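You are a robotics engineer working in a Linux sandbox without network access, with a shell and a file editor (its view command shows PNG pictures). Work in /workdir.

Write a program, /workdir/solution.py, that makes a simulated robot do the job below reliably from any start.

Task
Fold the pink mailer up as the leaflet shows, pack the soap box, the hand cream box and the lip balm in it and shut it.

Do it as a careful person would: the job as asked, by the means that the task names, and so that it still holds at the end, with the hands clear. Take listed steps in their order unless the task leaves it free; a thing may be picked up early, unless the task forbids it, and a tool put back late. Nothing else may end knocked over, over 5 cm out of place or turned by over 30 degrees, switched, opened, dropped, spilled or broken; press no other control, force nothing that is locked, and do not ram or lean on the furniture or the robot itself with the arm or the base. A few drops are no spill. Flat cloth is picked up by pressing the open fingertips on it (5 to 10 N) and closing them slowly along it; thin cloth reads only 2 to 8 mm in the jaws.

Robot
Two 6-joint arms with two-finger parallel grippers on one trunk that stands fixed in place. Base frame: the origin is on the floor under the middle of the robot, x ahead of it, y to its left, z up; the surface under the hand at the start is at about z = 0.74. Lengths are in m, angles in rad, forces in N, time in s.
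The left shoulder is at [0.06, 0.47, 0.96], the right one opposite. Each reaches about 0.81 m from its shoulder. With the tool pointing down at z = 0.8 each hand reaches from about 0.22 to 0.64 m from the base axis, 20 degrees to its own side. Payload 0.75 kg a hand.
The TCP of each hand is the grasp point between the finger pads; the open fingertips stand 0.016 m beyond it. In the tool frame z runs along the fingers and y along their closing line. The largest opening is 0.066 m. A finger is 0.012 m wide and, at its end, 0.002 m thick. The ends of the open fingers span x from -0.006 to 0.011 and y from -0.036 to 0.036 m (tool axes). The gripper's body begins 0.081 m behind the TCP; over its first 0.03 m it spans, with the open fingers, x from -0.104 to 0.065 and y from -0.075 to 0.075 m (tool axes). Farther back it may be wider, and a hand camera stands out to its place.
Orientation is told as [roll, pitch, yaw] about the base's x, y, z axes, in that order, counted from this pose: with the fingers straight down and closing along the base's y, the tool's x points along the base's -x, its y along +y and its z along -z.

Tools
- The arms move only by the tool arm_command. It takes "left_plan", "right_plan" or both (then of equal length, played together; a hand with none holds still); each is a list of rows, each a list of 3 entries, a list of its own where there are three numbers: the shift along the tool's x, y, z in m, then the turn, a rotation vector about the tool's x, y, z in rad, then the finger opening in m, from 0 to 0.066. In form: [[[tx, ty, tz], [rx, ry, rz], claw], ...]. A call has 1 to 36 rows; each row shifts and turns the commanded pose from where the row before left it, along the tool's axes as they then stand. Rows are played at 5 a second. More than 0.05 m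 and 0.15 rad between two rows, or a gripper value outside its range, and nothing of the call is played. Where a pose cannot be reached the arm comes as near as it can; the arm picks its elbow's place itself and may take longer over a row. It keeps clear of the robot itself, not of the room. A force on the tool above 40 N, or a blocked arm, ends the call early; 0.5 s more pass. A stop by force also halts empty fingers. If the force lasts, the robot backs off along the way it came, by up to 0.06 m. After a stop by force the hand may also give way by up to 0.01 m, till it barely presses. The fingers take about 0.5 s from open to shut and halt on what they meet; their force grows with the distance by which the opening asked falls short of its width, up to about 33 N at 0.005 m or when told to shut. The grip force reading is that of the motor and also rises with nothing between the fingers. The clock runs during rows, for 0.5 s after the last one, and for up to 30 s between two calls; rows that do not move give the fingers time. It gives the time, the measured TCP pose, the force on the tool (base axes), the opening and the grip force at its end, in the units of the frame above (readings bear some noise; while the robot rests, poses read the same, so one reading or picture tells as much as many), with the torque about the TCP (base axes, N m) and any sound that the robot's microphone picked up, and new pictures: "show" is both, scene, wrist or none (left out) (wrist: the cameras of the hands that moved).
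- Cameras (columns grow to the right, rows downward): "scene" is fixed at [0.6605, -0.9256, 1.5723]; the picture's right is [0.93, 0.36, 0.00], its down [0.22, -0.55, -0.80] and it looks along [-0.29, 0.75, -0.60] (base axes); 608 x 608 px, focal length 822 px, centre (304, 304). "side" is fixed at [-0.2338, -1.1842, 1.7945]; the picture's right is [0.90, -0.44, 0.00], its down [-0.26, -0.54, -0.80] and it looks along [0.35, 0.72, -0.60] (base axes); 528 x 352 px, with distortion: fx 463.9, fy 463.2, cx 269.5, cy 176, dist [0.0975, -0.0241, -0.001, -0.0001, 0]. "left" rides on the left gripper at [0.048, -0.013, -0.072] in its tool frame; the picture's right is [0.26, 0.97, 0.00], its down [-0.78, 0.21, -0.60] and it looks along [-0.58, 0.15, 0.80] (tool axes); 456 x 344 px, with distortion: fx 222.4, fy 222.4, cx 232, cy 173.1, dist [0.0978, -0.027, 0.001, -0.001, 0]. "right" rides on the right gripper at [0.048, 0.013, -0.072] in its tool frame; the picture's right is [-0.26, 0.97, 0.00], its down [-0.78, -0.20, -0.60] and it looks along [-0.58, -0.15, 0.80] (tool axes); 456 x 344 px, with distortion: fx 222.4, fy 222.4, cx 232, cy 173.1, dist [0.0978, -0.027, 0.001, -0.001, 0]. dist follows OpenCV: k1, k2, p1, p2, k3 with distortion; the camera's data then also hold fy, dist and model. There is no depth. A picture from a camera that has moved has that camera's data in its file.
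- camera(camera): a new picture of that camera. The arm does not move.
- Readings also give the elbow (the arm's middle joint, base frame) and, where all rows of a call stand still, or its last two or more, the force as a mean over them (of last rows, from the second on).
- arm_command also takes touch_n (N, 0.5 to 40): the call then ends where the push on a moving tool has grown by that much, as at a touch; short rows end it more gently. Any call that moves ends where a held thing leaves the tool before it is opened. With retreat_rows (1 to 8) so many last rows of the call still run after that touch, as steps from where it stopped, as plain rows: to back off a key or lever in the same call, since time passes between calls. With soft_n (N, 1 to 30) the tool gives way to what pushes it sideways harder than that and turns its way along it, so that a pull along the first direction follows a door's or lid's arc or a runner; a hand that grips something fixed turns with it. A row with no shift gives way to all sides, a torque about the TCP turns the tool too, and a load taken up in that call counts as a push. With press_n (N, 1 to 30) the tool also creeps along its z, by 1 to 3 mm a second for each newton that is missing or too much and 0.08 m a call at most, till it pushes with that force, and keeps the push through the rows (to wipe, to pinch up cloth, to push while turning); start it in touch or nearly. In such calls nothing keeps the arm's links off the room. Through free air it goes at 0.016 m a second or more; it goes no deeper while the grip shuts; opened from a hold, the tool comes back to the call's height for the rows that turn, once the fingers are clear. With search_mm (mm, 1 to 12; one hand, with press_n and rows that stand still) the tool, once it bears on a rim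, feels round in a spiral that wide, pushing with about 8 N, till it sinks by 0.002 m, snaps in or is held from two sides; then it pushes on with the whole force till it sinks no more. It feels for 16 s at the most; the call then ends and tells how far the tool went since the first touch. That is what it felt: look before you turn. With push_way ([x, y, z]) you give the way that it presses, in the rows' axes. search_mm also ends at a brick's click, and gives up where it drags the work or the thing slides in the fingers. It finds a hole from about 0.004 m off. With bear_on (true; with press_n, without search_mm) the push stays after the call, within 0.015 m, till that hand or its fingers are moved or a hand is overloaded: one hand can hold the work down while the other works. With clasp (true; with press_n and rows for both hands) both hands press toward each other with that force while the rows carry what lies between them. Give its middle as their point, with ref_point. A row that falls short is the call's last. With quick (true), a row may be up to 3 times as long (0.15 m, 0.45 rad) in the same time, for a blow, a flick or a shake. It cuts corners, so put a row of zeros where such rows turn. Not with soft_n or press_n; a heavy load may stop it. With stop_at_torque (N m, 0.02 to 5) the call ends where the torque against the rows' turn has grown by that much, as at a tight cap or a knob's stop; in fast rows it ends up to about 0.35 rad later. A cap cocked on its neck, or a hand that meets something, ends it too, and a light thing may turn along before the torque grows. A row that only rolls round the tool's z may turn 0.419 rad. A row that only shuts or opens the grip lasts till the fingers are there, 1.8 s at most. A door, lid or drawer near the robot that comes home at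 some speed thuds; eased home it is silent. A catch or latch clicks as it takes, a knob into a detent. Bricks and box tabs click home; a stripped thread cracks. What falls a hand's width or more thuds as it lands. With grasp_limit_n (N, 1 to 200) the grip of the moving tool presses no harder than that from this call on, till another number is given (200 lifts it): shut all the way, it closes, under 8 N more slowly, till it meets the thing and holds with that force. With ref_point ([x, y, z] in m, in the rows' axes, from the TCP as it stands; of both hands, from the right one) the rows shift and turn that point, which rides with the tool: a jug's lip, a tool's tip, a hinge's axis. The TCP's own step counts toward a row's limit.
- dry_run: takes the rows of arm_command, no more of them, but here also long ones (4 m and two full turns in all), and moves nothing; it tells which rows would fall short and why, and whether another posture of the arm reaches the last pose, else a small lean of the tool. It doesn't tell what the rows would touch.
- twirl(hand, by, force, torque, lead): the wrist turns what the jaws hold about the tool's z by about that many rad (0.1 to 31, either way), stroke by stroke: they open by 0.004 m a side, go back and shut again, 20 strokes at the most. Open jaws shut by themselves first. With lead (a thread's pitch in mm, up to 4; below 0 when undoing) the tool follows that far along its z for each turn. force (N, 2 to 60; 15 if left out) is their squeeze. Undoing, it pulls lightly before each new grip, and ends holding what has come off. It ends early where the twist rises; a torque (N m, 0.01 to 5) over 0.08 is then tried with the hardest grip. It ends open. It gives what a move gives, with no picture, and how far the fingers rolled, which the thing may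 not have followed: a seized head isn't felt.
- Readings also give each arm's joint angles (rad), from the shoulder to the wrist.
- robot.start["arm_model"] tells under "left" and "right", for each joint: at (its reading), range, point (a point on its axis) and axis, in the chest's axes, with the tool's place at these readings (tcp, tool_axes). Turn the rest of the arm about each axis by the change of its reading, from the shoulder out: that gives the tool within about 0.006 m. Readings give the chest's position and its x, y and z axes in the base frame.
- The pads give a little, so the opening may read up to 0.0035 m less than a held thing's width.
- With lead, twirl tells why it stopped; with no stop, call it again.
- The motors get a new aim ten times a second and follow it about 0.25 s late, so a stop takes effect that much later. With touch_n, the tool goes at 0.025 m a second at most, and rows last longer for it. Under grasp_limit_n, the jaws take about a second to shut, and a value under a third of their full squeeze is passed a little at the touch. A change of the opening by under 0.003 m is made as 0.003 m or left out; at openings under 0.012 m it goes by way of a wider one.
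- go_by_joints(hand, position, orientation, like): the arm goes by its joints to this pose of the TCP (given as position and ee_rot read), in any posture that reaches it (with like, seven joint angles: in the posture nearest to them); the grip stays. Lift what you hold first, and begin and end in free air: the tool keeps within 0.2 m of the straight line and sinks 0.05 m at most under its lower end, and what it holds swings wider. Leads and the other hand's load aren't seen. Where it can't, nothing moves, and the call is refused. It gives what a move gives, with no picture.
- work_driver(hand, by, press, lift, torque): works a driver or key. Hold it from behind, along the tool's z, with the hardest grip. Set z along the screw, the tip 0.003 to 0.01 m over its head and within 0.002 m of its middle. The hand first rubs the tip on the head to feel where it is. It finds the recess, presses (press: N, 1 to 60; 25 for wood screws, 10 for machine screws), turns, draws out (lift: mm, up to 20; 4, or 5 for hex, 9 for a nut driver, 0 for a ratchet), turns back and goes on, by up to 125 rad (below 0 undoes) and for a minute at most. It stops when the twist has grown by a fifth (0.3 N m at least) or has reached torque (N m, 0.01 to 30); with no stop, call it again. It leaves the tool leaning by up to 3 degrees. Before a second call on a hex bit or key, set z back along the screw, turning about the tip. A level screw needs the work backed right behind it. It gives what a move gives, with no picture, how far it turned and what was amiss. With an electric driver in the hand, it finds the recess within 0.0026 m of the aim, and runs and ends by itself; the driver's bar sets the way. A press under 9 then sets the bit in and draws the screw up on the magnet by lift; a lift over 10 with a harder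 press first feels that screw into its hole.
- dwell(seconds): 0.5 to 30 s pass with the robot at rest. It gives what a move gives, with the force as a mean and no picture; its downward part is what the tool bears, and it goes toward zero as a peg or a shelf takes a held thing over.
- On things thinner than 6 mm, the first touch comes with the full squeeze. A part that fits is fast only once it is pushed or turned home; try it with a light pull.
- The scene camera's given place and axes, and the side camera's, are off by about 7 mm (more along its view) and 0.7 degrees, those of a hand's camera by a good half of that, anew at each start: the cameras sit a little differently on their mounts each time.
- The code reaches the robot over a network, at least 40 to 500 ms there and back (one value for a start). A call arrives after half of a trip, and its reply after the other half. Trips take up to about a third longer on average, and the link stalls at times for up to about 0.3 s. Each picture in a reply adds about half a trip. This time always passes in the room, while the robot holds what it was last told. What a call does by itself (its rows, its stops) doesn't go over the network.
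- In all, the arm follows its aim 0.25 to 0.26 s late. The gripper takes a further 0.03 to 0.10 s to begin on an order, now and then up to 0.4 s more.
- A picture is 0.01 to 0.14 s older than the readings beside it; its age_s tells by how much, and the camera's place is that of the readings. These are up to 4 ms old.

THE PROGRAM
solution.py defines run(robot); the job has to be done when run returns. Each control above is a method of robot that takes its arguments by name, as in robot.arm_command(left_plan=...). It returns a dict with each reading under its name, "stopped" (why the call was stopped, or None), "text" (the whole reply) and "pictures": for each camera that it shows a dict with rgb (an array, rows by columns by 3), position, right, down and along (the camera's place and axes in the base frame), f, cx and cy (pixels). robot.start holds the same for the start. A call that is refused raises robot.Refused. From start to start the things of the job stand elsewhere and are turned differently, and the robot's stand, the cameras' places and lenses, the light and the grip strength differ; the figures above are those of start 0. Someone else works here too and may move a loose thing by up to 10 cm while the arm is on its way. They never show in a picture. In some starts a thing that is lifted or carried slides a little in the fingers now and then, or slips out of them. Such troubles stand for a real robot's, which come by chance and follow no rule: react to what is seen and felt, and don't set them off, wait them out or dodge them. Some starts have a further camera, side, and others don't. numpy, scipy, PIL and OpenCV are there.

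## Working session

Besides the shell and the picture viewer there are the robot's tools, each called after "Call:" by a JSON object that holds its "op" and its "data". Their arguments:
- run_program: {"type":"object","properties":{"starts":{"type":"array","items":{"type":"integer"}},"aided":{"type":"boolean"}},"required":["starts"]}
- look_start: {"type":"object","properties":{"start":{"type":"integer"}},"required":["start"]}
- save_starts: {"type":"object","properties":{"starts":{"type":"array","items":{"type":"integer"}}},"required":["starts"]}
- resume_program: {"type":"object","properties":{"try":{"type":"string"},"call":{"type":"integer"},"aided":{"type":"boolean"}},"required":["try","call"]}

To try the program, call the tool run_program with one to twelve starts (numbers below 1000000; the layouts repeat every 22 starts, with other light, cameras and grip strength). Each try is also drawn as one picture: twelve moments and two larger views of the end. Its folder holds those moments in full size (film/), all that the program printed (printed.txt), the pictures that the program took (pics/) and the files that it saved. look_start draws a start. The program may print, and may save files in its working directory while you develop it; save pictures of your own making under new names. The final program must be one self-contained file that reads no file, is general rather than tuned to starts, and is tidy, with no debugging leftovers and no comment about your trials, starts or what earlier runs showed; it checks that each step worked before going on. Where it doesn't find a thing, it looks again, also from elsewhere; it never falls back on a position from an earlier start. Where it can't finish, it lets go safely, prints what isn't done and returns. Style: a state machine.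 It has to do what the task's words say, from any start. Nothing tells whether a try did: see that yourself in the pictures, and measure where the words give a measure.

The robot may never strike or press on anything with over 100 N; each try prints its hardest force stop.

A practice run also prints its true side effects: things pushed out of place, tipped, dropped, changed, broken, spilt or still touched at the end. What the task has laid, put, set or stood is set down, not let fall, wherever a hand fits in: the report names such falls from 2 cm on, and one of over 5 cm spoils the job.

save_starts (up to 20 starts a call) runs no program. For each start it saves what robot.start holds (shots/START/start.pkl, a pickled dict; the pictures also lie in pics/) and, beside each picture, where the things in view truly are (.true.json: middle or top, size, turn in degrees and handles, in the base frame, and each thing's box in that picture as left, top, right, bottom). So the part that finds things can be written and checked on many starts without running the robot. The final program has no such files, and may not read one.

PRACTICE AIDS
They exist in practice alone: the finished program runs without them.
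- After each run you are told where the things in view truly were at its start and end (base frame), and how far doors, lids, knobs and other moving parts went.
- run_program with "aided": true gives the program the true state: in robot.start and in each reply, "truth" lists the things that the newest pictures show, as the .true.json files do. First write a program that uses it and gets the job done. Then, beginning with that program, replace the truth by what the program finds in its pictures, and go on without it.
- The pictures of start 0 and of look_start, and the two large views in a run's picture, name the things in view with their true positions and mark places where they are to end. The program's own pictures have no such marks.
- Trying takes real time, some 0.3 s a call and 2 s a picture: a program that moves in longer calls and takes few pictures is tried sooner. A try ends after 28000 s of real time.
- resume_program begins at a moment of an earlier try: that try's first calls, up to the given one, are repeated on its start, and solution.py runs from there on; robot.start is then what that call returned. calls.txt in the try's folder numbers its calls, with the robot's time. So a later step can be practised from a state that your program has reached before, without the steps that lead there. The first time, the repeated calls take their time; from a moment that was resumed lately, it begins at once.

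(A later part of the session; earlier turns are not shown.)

```bash
cd /workdir && ls && wc -l src/*.py && cat src/f_job.py
```

```text
__pycache__
build.py
clear.py
dev.py
dry.py
exp.py
geo.py
harness.py
last.sh
lib.py
mont.py
pics
runs
shots
solution.py
src
start0
t1.py
t10.py
t11.py
t2.py
t3.py
t4.py
t5.py
t6.py
t7.py
t8.py
t9.py
v
viz.py
   39 src/a_head.py
   89 src/b_model.py
  207 src/c_vision.py
  265 src/d_arm.py
  113 src/e_eyes.py
  370 src/f_job.py
    1 src/z_dev.py
 1084 total
# ---------------------------------------------------------------- the job

class Job:
    def __init__(self, robot):
        self.robot = robot
        self.hands = Hands(robot)
        self.eyes = Eyes(robot, self.hands)
        self.left, self.right = self.hands.left, self.hands.right
        self.mailer = None

    def at(self, place, wrist, closing, gap=OPEN, finger=0, push=(0, 0, 0)):
        """An aim told in the mailer's frame (mm)."""
        return Aim(self.mailer.point(*place), self.mailer.axes @ tool_axes(wrist, closing), gap, finger,
                   self.mailer.axes @ push)

    def parked(self, arm):
        return Aim(vec(0.32, 0.3 * arm.side, 0.98), DOWN, OPEN)

    def survey(self):
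        self.mailer = search_blank([View(picture) for picture in self.robot.start['pictures'].values()])
        self.hands.play({arm: [self.parked(arm)] for arm in (self.left, self.right)})
        views = self.eyes.from_room()
        x, y = self.mailer.x, self.mailer.y
        for arm in (self.left, self.right):
            s = arm.side
            for (u, v, w), wrist, closing in (((30, 150, 170), (0.4, 0.1, 1), (0, 1, 0)),
                                              ((-20, 90, 130), (0.1, 0.6, 1), (0, 1, 0)),
                                              ((0, 90, 150), (-0.3, 0.1, 1), (s, 0, 0)),
                                              ((60, 170, 170), (0.1, 0.2, 1), (s, 0, 0))):
                axes = tool_axes(vec(1, s, 1) * wrist, closing)
                self.hands.travel(arm, Aim(vec(x, y, TABLE) + vec(u, s * v, w) / 1000, axes, OPEN))
                views.append(self.eyes.from_hand(arm))
            self.hands.travel(arm, self.parked(arm))
        self.mailer = self.eyes.calibrate(views, self.mailer)
        return views

    def on(self, panel, folds, place, wrist, closing, gap, finger=0, push=(0, 0, 0)):
        """An aim that rides on a panel: told on the flat blank, from the card's middle plane (mm)."""
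        R, t = self.mailer.folded(folds).frames()[panel]
        return Aim(R @ place / 1000 + t, R @ tool_axes(wrist, closing), gap, finger, R @ push)

    def bear(self, arm, push):
        """Aims at where the fingertip has got to, so that it exerts just the given force (mailer's axes)."""
        self.hands.go(arm, arm.aim._replace(point=arm.where(arm.aim.finger).point, push=self.mailer.axes @ push))

    def land(self, arm, aim, force):
        """Lowers a fingertip onto the surface at the aim and presses on it."""
        self.hands.travel(arm, aim.shifted(vec(0, 0, 0.008)), step=0.02)
        self.hands.settle(arm, 0.002)
        self.hands.go(arm, aim._replace(push=vec(0, 0, -5)), step=0.004)
        self.bear(arm, (0, 0, -force))

    def hold(self, arm, u, v, wrist, closing, force, brace=(0, 0)):
        aim = self.at((u, v, CARD), wrist, closing, 0)
        self.hands.travel(arm, arm.aim.shifted(vec(0, 0, 0.04)), aim.shifted(vec(0, 0, 0.05)))
        self.land(arm, aim, force)
        if any(brace):
            self.hands.go(arm, arm.aim._replace(push=self.mailer.axes @ vec(*brace, -force)))

    def let_go(self, arm, height=0.04):
        self.hands.go(arm, arm.aim._replace(push=vec(0, 0, 0)), arm.aim._replace(push=vec(0, 0, 0)).shifted(vec(0, 0, height)), step=0.015)

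    def lift_edge(self, arm, edge, inward, width, closing, angle, lean=(0, 0, 0), force=11):
        """Lifts a flat flap by the friction of a fingertip on its edge, so that its crease keeps it off the table."""
        inward, up = vec(*inward, 0), vec(0, 0, 1)
        finger = -int(np.sign(np.dot(closing, inward)))
        wrist = up - 0.33 * inward + lean
        start = self.at(vec(*edge, 0.5) - 8 * inward, wrist, closing, OPEN, finger)
        self.hands.travel(arm, start.shifted(vec(0, 0, 0.05)))
        self.land(arm, start, 2.5)
        st(self, 'landed', arm)
        height = self.mailer.local(arm.aim.point)[2]
        self.hands.go(arm, *[self.at(vec(*edge, height) + depth * inward, wrist, closing, OPEN, finger, push * inward - 3 * up)
                             for depth, push in ((0, 0), (2, force / 2), (2, force))], step=0.003, rest=1)
        st(self, 'at edge', arm)
        hinge = self.mailer.local(arm.where(finger).point) + width * inward
        self.hands.go(arm, *[self.at(hinge + width * (up * np.sin(a) - inward * np.cos(a)) + 5 * up, wrist, closing, OPEN, finger,
                                     force * inward * np.cos(a / 1.3)) for a in np.radians(np.linspace(0, angle, 8))], step=0.005)
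        st(self, 'lifted', arm)
        truth(self, (arm.hand,))
        away = arm.where(finger).shifted(self.mailer.axes @ (0.01 * up - 0.012 * inward))
        self.hands.go(arm, away, away.shifted(self.mailer.axes @ (-0.03 * inward)), step=0.015)

    def viewpoint(self, arm, target, toward_camera, distance):
        """The aim at which a hand's camera looks at the target (mailer's frame, mm), with the fingers below it."""
        along = -self.mailer.axes @ unit(toward_camera)
        down = unit(vec(0, 0, -1) + along * along[2])
        position, axes = self.eyes.in_tool[arm]
        tool = np.column_stack([np.cross(-down, along), -down, along]) @ axes.T
        tcp = self.mailer.point(*target) - along * distance / 1000 - tool @ position
        return Aim(tcp + tool @ vec(0.004, 0, 0.016), tool, OPEN)

    def look(self, arms=(), slack=0.01, **folds):
        views = self.eyes.from_room() + [self.eyes.from_hand(arm) for arm in arms]
        self.mailer, fit = self.eyes.track(views, self.mailer, slack, {name.replace('_', ' '): spread for name, spread in folds.items()})
        seen(self, fit, views)
        return fit

    def on_wing(self, state, grip, gap, push=(0, 0, 0), off=0):
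        (back, lid, wing), (place, slant, finger) = state, grip
        aim = self.on('left wing', {'back': back, 'lid': lid, 'left wing': wing}, (place, 98, -1.5 - off), (slant, 1, 0),
                      (0, 0, -finger), gap, finger)
        return aim._replace(push=self.mailer.axes @ push)

    def lift_wing(self):
        L, R = self.left, self.right
        self.hold(R, 150, -50, (-0.35, -0.45, 1), (1, -0.8, 0), 24)
        self.lift_edge(L, (184, 140.5), (0, -1), 53, (0, 1, 0), 50)
        self.mailer = self.mailer.folded({'left wing': 24})
        self.let_go(R)
        self.look([L], 0.003, left_wing=(0, 50))

    def pinch_wing(self, grip, angle):
        L, folds, (place, slant, _) = self.left, self.mailer.folds, grip
        state = folds['back'], folds['lid'], angle
        under = self.on_wing(state, grip, OPEN, off=2)
        outside = under._replace(point=self.on('left wing', {'left wing': 0}, (place + 25 * slant, 152, 3), (0, 1, 0), (0, 0, 1), 0).point)
        if folds['back'] > 20:
            outside = outside.shifted(self.mailer.frames()['lid'][0] @ vec(0, 0, -0.012))
        self.hands.travel(L, outside.shifted(vec(0, 0.02, 0.05)), outside)
        self.hands.settle(L, 0.002)
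        self.hands.go(L, under, step=0.01)
        self.hands.go(L, *[self.on_wing(state, grip, gap, off=4) for gap in (0.05, 0.035, 0.02, 0.014)])
        self.hands.settle(L, 0.002)
        st(self, 'ready', L)
        self.hands.go(L, self.on_wing(state, grip, 0), rest=3)
        st(self, 'pinched', L)
        self.grip = grip

    def bend_wing(self, *states, step=0.01):
        self.hands.go(self.left, *[self.on_wing(state[:3], self.grip, 0, (-state[3], 0, -state[4])) for state in states], step=step)
        self.mailer = self.mailer.folded(dict(zip(('back', 'lid', 'left wing'), states[-1])))
        st(self, f'{states[-1]}', self.left)
        truth(self, ('scene', 'right'))

    def carry(self, x, y, yaw):
        start, aims = self.mailer, []
        state = [start.folds[name] for name in ('back', 'lid', 'left wing')]
        for share in np.linspace(0, 1, 6)[1:]:
            self.mailer = start.moved(*(vec(x - start.x, y - start.y, yaw - start.yaw) * share))
            aims.append(self.on_wing(state, self.grip, 0).shifted(vec(0, 0, 0.004)))
        self.hands.go(self.left, *aims, step=0.012)
        truth(self)

    def drop_wing(self):
        L = self.left
        self.hands.go(L, L.aim.told_by(0)._replace(gap=0.03), rest=2)
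        self.hands.go(L, L.aim.shifted(-0.075 * L.aim.axes[:, 2]))

    def raise_back(self):
        L, R = self.left, self.right
        self.hold(R, -10, -125, (-0.1, -0.45, 1), (0, 1, 0), 24)
        self.pinch_wing((172, 0.2, 1), 58)
        self.bend_wing((15, 0, 50, 0, 0), (30, 3, 42, 0, 0), (45, 6, 30, 0, 1), (60, 8, 22, 0, 3), (75, 8, 10, 0, 4), (88, 8, 0, 0, 5))
        self.hands.wait(3)
        self.bend_wing((75, 5, 5, 0, 3), (60, 2, 10, 0, 0), (45, 0, 10, 0, 0))
        self.let_go(R, 0.08)
        self.carry(0.395, 0, 0)
        self.drop_wing()
        self.look_around(0.02, back=(10, 70), lid=(-10, 10), left_wing=(0, 30))

    def fold_back(self):
        L, R = self.left, self.right
        self.hold(R, -35, 10, (-0.8, -0.15, 1), (-0.87, 0.5, 0), 24)
        self.pinch_wing((145, 0.7, -1), 25)
        self.bend_wing((60, -5, 20, 1, 0), (75, -12, 15, 2, 2), (90, -18, 10, 3, 4), (105, -22, 5, 3, 6), (118, -24, 0, 2, 9))
        held = R.aim._replace(push=vec(0, 0, 0))
        way_out = [held.shifted(self.mailer.axes @ shift) for shift in (vec(-0.015, -0.01, 0.025), vec(-0.05, -0.03, 0.05))]
        self.hands.go(R, held, *way_out)
        self.bend_wing((130, -24, 0, 1, 9), (145, -24, 0, 1, 9))
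        self.hands.wait(15)
        self.bend_wing((130, -24, 0, 1, 9), (116, -24, 0, 2, 9))
        self.hands.go(R, way_out[0])
        self.land(R, held, 24)
        self.bend_wing((105, -22, 0, 2, 5), (92, -14, 5, 1, 1), (81, -4, 10, 0, 0))
        self.hands.go(R, held, *way_out)

    def look_around(self, slack, **folds):
        for arm in self.left, self.right:
            self.hands.travel(arm, self.viewpoint(arm, (20, 0, 30), (-0.3, arm.side, 1.1), 330))
        return self.look([self.left, self.right], slack, **folds)

    def against(self, panel, folds, place, wrist, closing, gap, finger=0, force=0, off=0):
        """An aim with a fingertip on a panel's outer face (place on the flat blank, mm), which pushes square to it."""
        R, t = self.mailer.folded(folds).frames()[panel]
        return Aim(R @ vec(*place, -CARD / 2 - off) / 1000 + t, self.mailer.axes @ tool_axes(wrist, closing), gap, finger, R[:, 2] * force)

    def front_aim(self, angle, force):
        lean = np.interp(angle, (30, 60, 100, 142), (0.42, 0.33, 0.33, 0.55))
        edge = angle < 72
        aim = self.against('front', {'front': angle}, (-119 if edge else -106, 80), (-lean, -0.15, 1), (-1, 0, 0),
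                           np.interp(angle, (20, 70), (OPEN, 0.032)), 1, force)
        return aim.shifted(aim.axes[:, 2] * 0.014 * edge)

    def rocked(self, aim, angle):
        pivot, rock = self.mailer.point(HALF_DEPTH, 0, 0), turn(self.mailer.axes[:, 1] * np.radians(angle))
        return aim._replace(point=pivot + rock @ (aim.point - pivot), axes=rock @ aim.axes)

    def prop_front(self):
        L, R = self.left, self.right
        level = L.aim.shifted(vec(0, 0, 0.001))
        self.hands.go(L, self.rocked(level, 20), step=0.005)
        truth(self)
        prop = self.at((-111, 80, 1), (-0.42, -0.15, 1), (-1, 0, 0), OPEN, 1)
        outside = prop.shifted(self.mailer.axes @ vec(-0.016, 0, 0.006))
        self.hands.travel(R, outside.shifted(vec(0, 0, 0.07)), outside)
        self.hands.settle(R, 0.002)
        self.hands.go(R, prop.shifted(vec(0, 0, 0.003)), prop._replace(push=vec(0, 0, -5)), step=0.004)
        self.bear(R, (0, 0, -6))
        st(self, 'prop', R)
        self.hands.go(L, self.rocked(level, 9), step=0.004)
        truth(self)
        self.drop_wing()
        truth(self)

    def sweep_front(self, *steps):
        L, R = self.left, self.right
        aims = [self.front_aim(a, f) for a, f in steps]
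        self.hands.play({R: aims, L: [L.aim._replace(push=vec(*-0.6 * aim.push[:2], -22)) for aim in aims]}, step=0.008)
        st(self, f'front {steps[-1]}', R)
        truth(self)

    def fold_front(self):
        L, R = self.left, self.right
        self.hold(L, -5, 150, (-0.06, 0.54, 1), (0, 1, 0), 22)
        truth(self)
        self.sweep_front((14, 5), (30, 6), (45, 6))
        self.sweep_front((60, 6), (75, 6), (90, 7), (108, 8))
        self.sweep_front((120, 8), (132, 9), (142, 10))
        self.hands.wait(15)
        self.sweep_front((130, 7), (115, 4), (100, 2), (85, 0), (74, 0))
        self.mailer = self.mailer.folded({'front': 82})
        self.let_go(R, 0.06)
        self.let_go(L, 0.06)
        self.look_around(0.01, front=(0, 100), back=(70, 90), lid=(-20, 10), left_wing=(0, 30))

    def hold_base(self, arm, force=20):
        self.hold(arm, 0, 47 * arm.side, (-0.1, 0.12 * arm.side, 1), (0, -1, 0), force)

    def leave_base(self, arm):
        free = arm.aim._replace(push=vec(0, 0, 0))
        self.hands.go(arm, free, *[free.shifted(self.mailer.axes @ vec(u, v * arm.side, w) / 1000)
                                   for u, v, w in ((-2, 10, 12), (-8, 26, 70), (-15, 70, 100))], step=0.015)

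    def fold_ear(self, arm, wall):
        s, name, back = arm.side, f'{arm.hand} {wall} ear', wall == 'back'
        start, standing = self.mailer.folds[name], self.mailer.folds[wall]

        def aim(angle, force=0, off=4):
            guide = np.interp(angle, (start, 100 if back else 50), (standing, 82 if back else 76))
            wrist = (-0.38 if back else np.interp(angle, (20, 110), (-0.35, 0.05)), 0.95 * s, 1)
            return self.against(name, {name: angle, wall: guide}, (76 if back else -72, 133 * s), wrist,
                                (-0.77 * s, -0.64, 0), 0, 0, force, off)

        behind = aim(start, off=18 if back else 12)
        way_in = [(-60, 15, 80), (-40, 28, 15), (0, 28, 10)] if back else [(20, 0, 80), (-10, 0, 60)]
        self.hands.travel(arm, *[behind.shifted(self.mailer.axes @ vec(u, v * s, w) / 1000) for u, v, w in way_in], behind)
        self.hands.settle(arm, 0.002)
        st(self, 'behind', arm)
        for angles in np.linspace(start, 70, 7), np.linspace(82, 140, 6):
            self.hands.go(arm, *[aim(angle, np.interp(angle, (start, start + 20, 140), (0, 2.5, 4))) for angle in angles], step=0.007)
            st(self, 'folded', arm)
            truth(self, ('scene', arm.hand))
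        self.hands.wait(12)
        self.hands.go(arm, *[aim(angle, force) for angle, force in ((120, 2), (100, 1), (80, 0), (62, 0))], step=0.007)
        self.mailer = self.mailer.folded({name: 82})
        self.hands.go(arm, arm.aim.shifted(self.mailer.axes @ vec(-0.01, 0.02 * s, 0.05)))
        truth(self, ('scene', arm.hand))

    def fold_ears(self, arm):
        holder = self.hands.other(arm)
        self.hold_base(holder)
        self.fold_ear(arm, 'back')
        self.fold_ear(arm, 'front')
        self.hands.travel(arm, arm.aim.shifted(vec(0, 0, 0.08)))
        self.let_go(holder, 0.1)
        s = arm.hand
        self.look_around(0.01, front=(65, 95), back=(65, 90), **{f'{s}_front_ear': (0, 110), f'{s}_back_ear': (0, 110)})

    def lift_flap(self, arm):
        s, holder = arm.side, self.hands.other(arm)
        self.hold_base(holder, 22)
        self.lift_edge(arm, (0, 228.5 * s), (0, -s), 130, (0, 1, 0), 45)
        self.look([arm], 0.003, **{f'{arm.hand}_outer': (0, 45)})

    def wall_aim(self, arm, outer, roll, force=0, gap=None):
        s, hand = arm.side, arm.hand
        top = min(0.82 * roll, 90)
        folds = {f'{hand} outer': outer, f'{hand} top': top, f'{hand} inner': roll - top}
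        stage = outer + roll
        wrist = (np.interp(stage, (110, 165), (0.05, -0.55)), s * np.interp(stage, (20, 70, 110, 150, 250), (0.5, 0.42, 0.3, 0.08, 0)), 1)
        edge, depth = roll < 15, np.interp(outer, (30, 80), (0.014, 0.038))
        aim = self.against(f'{hand} inner', folds, (0, s * (229 if edge else np.interp(roll, (120, 165), (190, 218)))), wrist, (0, 1, 0), 0, -s, force, np.interp(roll, (0, 90), (2, 0)))
        if gap is None:
            gap = np.clip((106 - s * self.mailer.local(aim.point)[1]) / 1000, 0, OPEN) if roll > 50 else 0
        return aim._replace(gap=gap, point=aim.point + aim.axes @ vec(0, (0.38 * depth - 0.001) * s, depth) * edge)

    def right_back_wall(self, arm):
        s, name, start = arm.side, f'{arm.hand} back ear', self.mailer.folds['back']

        def aim(angle, gap, push=(0, 0, 0)):
            return self.on(name, {'back': angle, name: 86}, (93, 130 * s, 0), (1, 0.72 * s, 0), (0, 0, -s), gap)._replace(push=self.mailer.axes @ push)

        around = aim(start, 0.036)
        self.hands.travel(arm, around.shifted(-0.06 * around.axes[:, 2]))
        self.hands.settle(arm, 0.002)
        self.hands.go(arm, around, step=0.012)
        self.hands.go(arm, aim(start, 0), rest=3)
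        st(self, 'ear pinched', arm)
        self.hands.go(arm, *[aim(angle, 0, push) for angle, push in ((start + 4, (-2, 0, -6)), (90, (-2, 0, -10)))], step=0.003)
        self.mailer = self.mailer.folded({'back': 90})
        st(self, 'upright', arm)
        truth(self, ('scene', arm.hand))

    def roll_wall(self, arm):
        s, holder, hand = arm.side, self.hands.other(arm), arm.hand
        start = self.mailer.folds[f'{hand} outer']
        under = self.wall_aim(arm, start, 0)
        outside = under.shifted(self.mailer.axes @ vec(0, 0.012 * s, -0.003))
        self.hands.travel(arm, outside.shifted(vec(0, 0, 0.04)), outside)
        self.hands.settle(arm, 0.002)

        def sweep(*steps):
            self.hands.go(arm, *[self.wall_aim(arm, *step) for step in steps], step=0.008)
            st(self, f'wall {steps[-1]}', arm)
            truth(self, ('scene', arm.hand))

        sweep(*[(angle, 0, 2) for angle in np.linspace(start, 90, 7)])
        sweep(*[(89, roll, 7) for roll in (15, 30, 45)])
        sweep(*[(89, roll, 8) for roll in (60, 75)])
        self.leave_base(holder)
        self.right_back_wall(holder)
        save(self, 'half')

    def roll_rest(self, arm):
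        def sweep(*steps):
            self.hands.go(arm, *[self.wall_aim(arm, *step) for step in steps], step=0.004)
            wlog(self, f'wall {steps[-1]}', arm)

        sweep((89, 90, 10), (89, 105, 11))
        sweep((89, 120, 10))
        sweep((89, 135, 8))
        sweep((89, 150, 6))
        sweep((90, 162, 3, 0.024))
        sweep((90, 174, 1, 0.014))
        self.hands.go(arm, self.wall_aim(arm, 90, 180, 0, 0.009).told_by(0)._replace(gap=0), rest=6)
        wlog(self, 'clamped', arm)
        for gap in 0.013, 0.02:
            self.hands.go(arm, arm.aim._replace(gap=gap), rest=5)
            wlog(self, f'gap {gap}', arm)

    def lock_wall(self, arm):
        s, holder, hand = arm.side, self.hands.other(arm), arm.hand
        self.hands.go(arm, self.wall_aim(arm, 90, 180, 0, 0.009).told_by(0)._replace(gap=0), rest=6, grasp_limit_n=12)
        st(self, 'clamped', arm, holder)
        truth(self, ('scene', arm.hand))
        for force in 8, 16, 24:
            self.bear(arm, (0, 0, -force))
            st(self, f'pushed {force}', arm, holder)
            truth(self, ('scene', arm.hand))

    def leave_wall(self, arm):
        s, holder, hand = arm.side, self.hands.other(arm), arm.hand
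        self.bear(arm, (0, 0, 0))
        self.hands.go(holder, holder.aim._replace(push=vec(0, 0, 0)), holder.aim._replace(push=vec(0, 0, 0), gap=0.03), rest=2)
        self.hands.go(holder, holder.aim.shifted(-0.07 * holder.aim.axes[:, 2]))
        self.hands.go(arm, arm.aim._replace(gap=0.035), rest=2)
        self.mailer = self.mailer.folded({f'{hand} outer': 90, f'{hand} top': 90, f'{hand} inner': 90, f'{hand} front ear': 90, f'{hand} back ear': 90, 'front': 87, 'back': 85})
        self.hands.go(arm, arm.aim.shifted(-0.08 * arm.aim.axes[:, 2]))
        self.look_around(0.01, front=(75, 95), back=(70, 95), **{f'{hand}_outer': (80, 100)})
```

```bash
cd /workdir && cat src/a_head.py src/b_model.py src/d_arm.py && cat harness.py && cat solution.py
```

```text
import re
from typing import NamedTuple

import cv2
import numpy as np
from scipy.optimize import least_squares
from scipy.spatial.transform import Rotation

TABLE = 0.74
SIDE = {'left': 1, 'right': -1}
DOWN = np.diag([-1.0, 1.0, -1.0])


def vec(*values):
    return np.array(values, float)


def unit(a):
    return np.asarray(a, float) / np.linalg.norm(a)


def turn(rotvec):
    return cv2.Rodrigues(np.asarray(rotvec, float))[0]


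def rotvec_of(matrix):
    return Rotation.from_matrix(matrix).as_rotvec()


def rx(degrees):
    return turn(vec(np.radians(degrees), 0, 0))


def ry(degrees):
    return turn(vec(0, np.radians(degrees), 0))


def rz(degrees):
    return turn(vec(0, 0, np.radians(degrees)))
# ---------------------------------------------------------------- shapes
# Mailer frame: origin on the table under the middle of the base, u toward the
# lid, v to the left, w up. Outlines and places in this frame are in mm.

CARD = 3.0
HALF_DEPTH, HALF_WIDTH, HEIGHT = 56.5, 98.3, 63.0


class Plate:
    """A prism: its outline, and points along the rims of both faces with the rims' directions (m)."""

    def __init__(self, outline, thickness):
        self.outline = np.array([(u, v, 0) for u, v in outline]) / 1000
        self.half = vec(0, 0, thickness / 2000)
        points, ways = [], []
        for a, b in zip(self.outline, np.roll(self.outline, -1, axis=0)):
            count = max(1, round(np.linalg.norm(b - a) / 0.004))
            points += [a + (b - a) * (i + 0.5) / count for i in range(count)]
            ways += [unit(b - a)] * count
        self.rim, self.ways = np.vstack([points + self.half, points - self.half]), np.vstack([ways, ways])


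def mirrored(half):
    return half + [(u, -v) for u, v in half[::-1]]


def make_panels():
    """name: (parent, point on the hinge, hinge axis, plate), all on the flat blank"""
    panels = {
        'base': (None, (0, 0), (1, 0), mirrored([(-56.5, 98.3), (56.5, 98.3)])),
        'front': ('base', (-56.5, 0), (0, 1), mirrored([(-109, 3), (-112, 8), (-119, 10), (-119, 95), (-56.5, 95)])),
        'back': ('base', (56.5, 0), (0, -1), mirrored([(56.5, 95), (119.4, 95)])),
        'lid': ('back', (119.4, 0), (0, -1), mirrored([(119.4, 87.5), (229.1, 87.5)])),
        'tuck': ('lid', (229.1, 0), (0, -1), mirrored([(229.1, 86), (266, 86), (273, 84.6), (279, 80.7),
                                                      (283, 75), (284.5, 68)])),
    }
    ear = [(60, 95), (60, 142), (63, 145), (103, 145), (116, 122), (118, 95)]
    sides = {
        'front ear': ('front', 95, [(-u, v) for u, v in ear]),
        'back ear': ('back', 95, ear),
        'outer': ('base', 98.3, [(-56.5, 98.3), (-56.5, 161.3), (56.5, 161.3), (56.5, 98.3)]),
        'top': ('{} outer', 161.3, [(-53, 161.3), (-53, 168.3), (53, 168.3), (53, 161.3)]),
        'inner': ('{} top', 168.3, [(-53, 168.3), (-50.5, 229), (-39, 229), (-38, 232), (-22, 232), (-21, 229),
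                                    (21, 229), (22, 232), (38, 232), (39, 229), (50.5, 229), (53, 168.3)]),
        'wing': ('lid', 87.5, [(121, 87.5), (123, 98), (131, 111), (145, 124), (170, 140), (199, 141), (220, 87.5)]),
    }
    for hand, s in SIDE.items():
        for name, (parent, v0, outline) in sides.items():
            panels[f'{hand} {name}'] = (parent.format(hand), (0, s * v0), (s, 0), [(u, s * v) for u, v in outline])
    return {name: (parent, vec(*point, 0) / 1000, vec(*axis, 0), Plate(outline, CARD))
            for name, (parent, point, axis, outline) in panels.items()}


PANELS = make_panels()


class Mailer:
    """Where the mailer lies (x, y in m, yaw in degrees) and how far each crease is folded (degrees)."""
    name = 'mailer'

    def __init__(self, x, y, yaw, folds=None):
        self.x, self.y, self.yaw = x, y, yaw
        self.folds = dict.fromkeys(PANELS, 0.0) | (folds or {})
        self.origin, self.axes = vec(x, y, TABLE), rz(yaw)

    def moved(self, x, y, yaw):
        return Mailer(self.x + x, self.y + y, self.yaw + yaw, self.folds)

    def folded(self, folds):
        return Mailer(self.x, self.y, self.yaw, self.folds | folds)

    def point(self, u, v, w):
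        return self.origin + self.axes @ vec(u, v, w) / 1000

    def local(self, point):
        return (point - self.origin) @ self.axes * 1000

    def frames(self):
        """For each panel (R, t), which carry its place on the flat blank into the base frame."""
        out = {'base': (self.axes, self.point(0, 0, CARD / 2))}
        for name, (parent, point, axis, _) in PANELS.items():
            if parent:
                R, t = out[parent]
                fold = turn(axis * np.radians(self.folds[name]))
                out[name] = R @ fold, t + R @ (point - fold @ point)
        return out

    def plates(self):
        return [(PANELS[name][3], R, t) for name, (R, t) in self.frames().items()]
# ---------------------------------------------------------------- the arms

OPEN = 0.066
JOINTS = [0, 1, 3, 4, 5, 6]
STIFFNESS = vec(90, 230, 250, 45, 85, 15)


def tool_axes(toward_wrist, closing):
    """The tool's axes, from the direction of the wrist as seen from the fingertips and the rough closing line."""
    z = -unit(toward_wrist)
    x = unit(np.cross(closing, z))
    return np.column_stack([x, np.cross(z, x), z])


class Aim(NamedTuple):
    """A true pose of a hand, told by a fingertip: that on the tool's +y or -y side, or (0) the point between them.

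    push is the force (N, base axes) that the fingertip is to exert there.
    """
    point: np.ndarray
    axes: np.ndarray
    gap: float
    finger: int = 0
    push: np.ndarray = vec(0, 0, 0)

    @property
    def tcp(self):
        return self.point - self.axes @ vec(0.004, self.finger * self.gap / 2, 0.016)

    def told_by(self, finger):
        return self._replace(point=self.point + self.axes[:, 1] * (finger - self.finger) * self.gap / 2, finger=finger)

    def shifted(self, shift):
        return self._replace(point=self.point + shift)

    def toward(self, other, share):
        start = self.told_by(other.finger)
        return Aim(start.point + (other.point - start.point) * share,
                   turn(rotvec_of(other.axes @ start.axes.T) * share) @ start.axes,
                   start.gap + (other.gap - start.gap) * share, other.finger,
                   start.push + (other.push - start.push) * share)


class Arm:
    """One arm: its kinematics, the errors of its readings, and the lead that makes up for its joints' friction."""

    def __init__(self, hand, start):
        self.hand, self.side = hand, SIDE[hand]
        model = start['arm_model'][hand]
        chest, frame = np.array(start['chest position']), np.array(start['chest axes'])
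        self.rest = np.array(model['at'])[JOINTS]
        self.limits = np.array(model['range'])[JOINTS].T
        self.pivots = chest + np.array(model['point'])[JOINTS] @ frame
        self.hinges = np.array([unit(axis) for axis in np.array(model['axis'])[JOINTS] @ frame])
        self.rest_tcp = chest + np.array(model['tcp']) @ frame
        self.rest_axes = Rotation.from_matrix((np.array(model['tool_axes']) @ frame).T).as_matrix()
        self.offsets, self.calibrated, self.mount = np.zeros(6), np.zeros(6), np.zeros(6)
        self.band, self.sag = np.radians([0.3, 0.6, 0.5, 0.35, 0.3, 0.4]), np.zeros(6)
        self.note(start)
        self.halt(self.gap)

    def note(self, reply):
        self.joints = np.array(reply[f'{self.hand}_joint angles'])[JOINTS]
        self.gap = float(np.clip(reply[f'{self.hand}_finger_gap'], 0, OPEN))
        self.force = np.array(reply[f'{self.hand}_wrist_force'])

    def halt(self, gap):
        """Takes the pose that is read for the one that was commanded."""
        self.sent, self.wanted = self.joints.copy(), self.joints.copy()
        self.drift, self.trim, self.load = np.zeros(6), np.zeros(6), np.zeros(6)
        self.aim = self.where()._replace(gap=gap)

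    def set_offsets(self, offsets):
        """Takes new errors for the joints' readings; the hand stays where it is."""
        self.offsets = offsets
        self.aim = self.pose_at(self.wanted, self.aim.gap).told_by(self.aim.finger)._replace(push=self.aim.push)

    def forward(self, joints):
        """The TCP's place and axes, and their Jacobian."""
        R, t, hinges, pivots = np.eye(3), np.zeros(3), [], []
        for hinge, pivot, angle in zip(self.hinges, self.pivots, joints - self.rest):
            hinges.append(R @ hinge)
            pivots.append(R @ pivot + t)
            step = turn(hinges[-1] * angle)
            R, t = step @ R, step @ (t - pivots[-1]) + pivots[-1]
        tcp = R @ self.rest_tcp + t
        return tcp, R @ self.rest_axes, np.hstack([np.cross(hinges, tcp - np.array(pivots)), hinges]).T

    def inverse(self, aim, joints):
        """The readings, near the given ones, at which the hand truly stands at the aim, or as near as it comes."""
        low, high = self.limits + vec(0.05, -0.05)[:, None]
        low[2] = 0.3
        for _ in range(12):
            tcp, axes, jacobian = self.forward(joints + self.offsets)
            scale = vec(1, 1, 1, 0.1, 0.1, 0.1)
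            miss, jacobian = np.r_[aim.tcp - tcp, rotvec_of(aim.axes @ axes.T)] * scale, jacobian * scale[:, None]
            if np.linalg.norm(miss) < 1e-4:
                break
            step = np.linalg.solve(jacobian.T @ jacobian + 2e-5 * np.eye(6), jacobian.T @ miss)
            if joints[2] + step[2] < low[2]:
                jacobian[:, 2] = 0
                step = np.linalg.solve(jacobian.T @ jacobian + 2e-4 * np.eye(6), jacobian.T @ miss)
            joints = np.clip(joints + step, low, high)
        return joints

    def pose_at(self, joints, gap):
        tcp, axes, _ = self.forward(joints + self.offsets)
        return Aim(tcp + axes @ vec(0.004, 0, 0.016), axes, gap)

    def miss(self, aim, joints):
        """How far (m) the hand stands from the aim at these readings; a turn counts as its arc at 0.1 m."""
        pose = self.pose_at(joints, aim.gap)
        return np.linalg.norm(pose.tcp - aim.tcp) + 0.1 * np.linalg.norm(rotvec_of(pose.axes @ aim.axes.T))

    def posture(self, aim):
        """The readings that reach the aim with the wrist bent the usual way."""
        found = []
        for roll in 0, -2, 2:
            joints = np.r_[self.rest[:5], roll]
            start = self.pose_at(joints, aim.gap)
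            for share in np.linspace(0.2, 1, 5):
                joints = self.inverse(start.toward(aim, share), joints)
            if joints[4] < 0:
                joints[3:] = joints[3] - np.copysign(np.pi, joints[3]), -joints[4], joints[5] - np.copysign(np.pi, joints[5])
                joints = self.inverse(aim, joints)
            found.append(joints)
            if self.miss(aim, joints) < 0.001:
                break
        return min(found, key=lambda joints: self.miss(aim, joints))

    def route(self, aims):
        """Fills in aims between the given ones where the hand has to turn far, so that its wrist can follow."""
        last, joints, out = self.aim, self.wanted, []
        for aim in aims:
            goal = self.posture(aim)
            count = int(np.abs(goal - joints)[3:].max() / 0.4) + 1
            for share in np.linspace(0, 1, count + 1)[1:-1]:
                out.append(last.told_by(0).toward(aim.told_by(0), share)._replace(
                    axes=self.forward(joints + (goal - joints) * share + self.offsets)[1]))
            out.append(aim)
            last, joints = aim, goal
        return out

    def where(self, finger=0):
        """Where the hand truly is."""
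        return self.pose_at(self.joints, self.gap).told_by(finger)

    def lag(self):
        """From the hand to its aim."""
        return self.aim.tcp - self.where().tcp

    def command(self, aim):
        """Carries the command on to the aim; gives the joint angles and the opening to ask for."""
        joints = self.inverse(aim, self.wanted)
        load = self.forward(joints)[2].T @ np.r_[aim.push, np.cross(aim.point - aim.tcp, aim.push)] / STIFFNESS
        self.drift = np.clip(self.drift + (joints + load - self.wanted - self.load) / np.radians(0.15), -1, 1)
        self.trim *= np.exp(-np.abs(joints - self.wanted) / 0.05)
        self.aim, self.wanted, self.load = aim, joints, load
        return joints + load + self.sag + self.band * self.drift + self.trim, float(np.clip(aim.gap, 0, OPEN))

    def row(self, joints):
        """The shift and the turn from the last command to these joint angles."""
        before, axes, _ = self.forward(self.sent)
        after, new_axes, _ = self.forward(joints)
        return (after - before) @ axes, rotvec_of(axes.T @ new_axes)

    def learn_friction(self):
        """After a move through free air: how far the joints trail."""
        miss = np.clip(self.wanted + self.trim - self.joints, -0.01, 0.01) * (np.abs(self.drift) > 0.99)
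        self.sag += 0.1 * miss
        self.band = np.clip(self.band + 0.15 * miss * self.drift, 0.002, 0.03)

    def correct(self):
        """Sets the next row to take up what is left between the hand and its aim."""
        miss = self.wanted - self.joints
        way = np.where(np.abs(miss) > np.radians(0.06), np.sign(miss), 0)
        self.trim += np.where(way * self.drift > 0.99, miss, 0)
        self.drift = np.where(way != 0, way, self.drift)


class Blocked(Exception):
    """A hand was stopped on its way."""


class Hands:
    """Moves the two arms along straight lines between aims."""

    def __init__(self, robot):
        self.robot = robot
        self.left, self.right = Arm('left', robot.start), Arm('right', robot.start)
        self.reply = robot.start
        self.clicks = 0

    def other(self, arm):
        return self.right if arm is self.left else self.left

    def note(self, reply):
        self.reply = reply
        self.clicks += 'click' in reply['text']
        self.left.note(reply)
        self.right.note(reply)

    @staticmethod
    def add_rows(rows, commands):
        """Adds the row, or as many as its length needs, that takes each arm to its command."""
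        steps = [arm.row(joints) for arm, (joints, _) in commands.items()]
        count = 1 + int(max(max(np.linalg.norm(shift) / 0.045, np.linalg.norm(turned) / 0.135) for shift, turned in steps))
        for arm, (joints, gap) in commands.items():
            for between in np.linspace(arm.sent, joints, count + 1)[1:]:
                shift, turned = arm.row(between)
                rows[arm].append([shift.tolist(), turned.tolist(), gap])
                arm.sent = between

    def play(self, paths, step=0.03, rest=0, holding=False, **options):
        """Takes each arm through its aims, side by side, by at most step (m) a row; rest rows stand still.

        Unless a hand is holding something, card that slips out from between its fingers does not end the move.
        """
        stages = [dict(zip(paths, aims)) for aims in zip(*paths.values())]
        rows, beginnings = {arm: [] for arm in paths}, []
        for stage in stages:
            beginnings.append(len(next(iter(rows.values()))))
            starts = {arm: arm.aim.told_by(aim.finger) for arm, aim in stage.items()}
            count = int(np.ceil(max(max(np.linalg.norm(aim.point - starts[arm].point) / step,
                                        np.linalg.norm(aim.tcp - starts[arm].tcp) / 0.033,
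                                        np.linalg.norm(aim.push - starts[arm].push) / 6,
                                        np.linalg.norm(rotvec_of(aim.axes.T @ starts[arm].axes)) / 0.1, 1)
                                    for arm, aim in stage.items()) - 1e-6))
            for i in range(1, count + 1):
                self.add_rows(rows, {arm: arm.command(starts[arm].toward(aim, i / count)) for arm, aim in stage.items()})
        for arm, plan in rows.items():
            plan += [[[0, 0, 0], [0, 0, 0], plan[-1][2]]] * rest
        length = len(next(iter(rows.values())))
        for first in range(0, length, 36):
            plans = {f'{arm.hand}_plan': plan[first:first + 36] for arm, plan in rows.items()}
            now = {name: value for name, value in options.items() if name != 'show' or first + 36 >= length}
            self.note(self.robot.arm_command(**plans, **now))
            trouble = self.reply['stopped'] or 'out of reach' in self.reply['text'] and 'a hand cannot get there'
            if trouble:
                for arm in paths:
                    arm.halt(arm.gap if arm.gap > 0.004 else 0)
                if holding or 'left the tool' not in trouble:
                    raise Blocked(trouble)
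                row = re.search(r'row (\d+)', trouble)
                stage = np.searchsorted(beginnings, first + (int(row[1]) if row else 36)) - 1
                return self.play({arm: aims[stage:] for arm, aims in paths.items()}, step, rest, **options)

    def go(self, arm, *aims, **options):
        self.play({arm: aims}, **options)

    def travel(self, arm, *aims, **options):
        """A move that ends in free air."""
        self.go(arm, *arm.route(aims), **options)
        arm.learn_friction()

    def settle(self, arm, tolerance=0.0012):
        """Brings a hand in free air to within the tolerance of its aim."""
        for _ in range(4):
            if np.linalg.norm(arm.lag()) < tolerance:
                break
            arm.correct()
            self.go(arm, arm.aim)

    def wait(self, seconds):
        self.note(self.robot.dwell(seconds=seconds))
"""dev only: counts calls, logs, checkpoints, truth"""
import sys,os,pickle,copy,time,numpy as np,cv2,glob
np.set_printoptions(precision=1,suppress=True,linewidth=220)
def log(*a):
    with open('log.txt','a') as f: print(*a,file=f)
class Spy:
    def __init__(s,robot,n=0): s.r=robot; s.n=n; s.start=robot.start; s.Refused=robot.Refused; s.last=robot.start; s.truth={}; s.all={}
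    def __getstate__(s): return {'n':s.n}
    def __getattr__(s,k):
        if k.startswith('__') or k=='r': raise AttributeError(k)
        f=getattr(s.r,k)
        def g(**kw):
            r=f(**kw); s.n+=1; s.last=r
            if r.get('stopped'): log(f'  #{s.n} STOP',r['stopped'][:90],r.get('left_wrist_force'),r.get('right_wrist_force'))
            for l in r['text'].split('\n'):
                if any(w in l for w in ('short','sound','click','heard')): log(f'  #{s.n} !',l[:200])
            if r.get('pictures'): s.truth={t['name']:t for t in r.get('truth') or []}
            if k!='camera': s.all={}
            if r.get('pictures'): s.all.update(s.truth)
            return r
        return g
def save(job,tag):
    pickle.dump(job,open(f'ck_{tag}.pkl','wb')); log(f'== checkpoint {tag} call {job.robot.n} t={job.hands.reply["time_s"]}')
def load(robot,run,tag):
    job=pickle.load(open(glob.glob(f'/workdir/runs/{run}*/ck_{tag}.pkl')[0],'rb')); job.robot.__init__(robot,job.robot.n); return job
def short(n): return n.replace('pink mailer ','').replace('left ','L.').replace('right ','R.').replace(' wall','').replace('wall ','')
def truth(job,cams=('scene',)):
    T={}
    for c in cams: job.robot.camera(camera=c); T.update(job.robot.truth)
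    m=T.get('pink mailer')
    log(f'  #{job.robot.n} T:',m and (m['centre'],round(m['yaw']+90),m['tilt']),', '.join(f"{short(n)} {t['now']:.0f}" for n,t in T.items() if abs(t.get('now',0))>0.9))
    return T
def st(job,tag,*arms):
    for a in arms:
        w=a.where(a.aim.finger); log(f'#{job.robot.n} {tag}',a.hand[0],'tip',job.mailer.local(w.point),'lag',a.lag()@job.mailer.axes*1000,'F',a.force,'gap %.1f'%(a.gap*1000))

NAMES={'front':'front wall','back':'back wall','lid':'lid','tuck':'tuck flap'}
for h in('left','right'):
    for a,b in(('front ear','front ear'),('back ear','back ear'),('outer','outer wall'),('top','wall top'),('inner','inner wall'),('wing','lid wing')): NAMES[f'{h} {a}']=f'{h} {b}'
def seen(job,fit,views):
    import lib
    T=job.robot.all; m=job.mailer; t=T.get('pink mailer'); s=''
    if t: s='err %.0f %.0f %.0f|'%((m.x-t['centre'][0])*1000,(m.y-t['centre'][1])*1000,m.yaw-t['yaw']-90)
    for n,v in m.folds.items():
        t=T.get('pink mailer '+NAMES.get(n,'?'))
        if abs(v)>3 or t and abs(t['now'])>3: s+=f" {short(n)} {v:.0f}/"+(f"{t['now']:.0f}" if t else '?')
    log(f'  #{job.robot.n} SEEN %.3f %.3f %.0f share %.2f n %d'%(m.x,m.y,m.yaw,fit.share,fit.agree),s)
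    ims=[]
    for v in views:
        im=np.ascontiguousarray(v.rgb[:,:,::-1]); k=2 if v.arm else 1.5; im=cv2.resize(im,None,fx=k,fy=k)
        for plate,R,t in m.plates():
            o=plate.outline; d=(o[:,None]+(np.roll(o,-1,0)-o)[:,None]*np.linspace(0,1,6)[:,None]).reshape(-1,3)
            cv2.polylines(im,[np.round(((v.project(d@R.T+t)+.5)*k-.5)*8).astype(np.int32)],True,(0,255,0),1,cv2.LINE_AA,3)
        cv2.imwrite(f'seen_{job.robot.n:03d}_{v.name}.jpg',im)
    pickle.dump((views,m,dict(T)),open(f'views_{job.robot.n:03d}.pkl','wb'))
def wall(j,tag,arm):
    j.robot.camera(camera=arm.hand); t=dict(j.robot.truth); j.robot.camera(camera='scene'); t.update(j.robot.truth); h=arm.hand
    a=[t.get('pink mailer '+n,{}).get('now',np.nan) for n in(h+' outer wall',h+' wall top',h+' inner wall','front wall','back wall')]
    log(j.robot.n,tag,np.array(a),'roll %.1f'%(a[1]+a[2]),'gap %.1f'%(arm.gap*1e3),'grip',j.hands.reply[h+'_grasp_force'],'F',arm.force,'tip',j.mailer.local(arm.where(arm.aim.finger).point))
import sys; sys.path.insert(0,'/workdir')
from lib import *
from harness import *
def run(robot):
    j=load(robot,'036','flap1')
    j.roll_wall(j.left); j.roll_rest(j.left)
```

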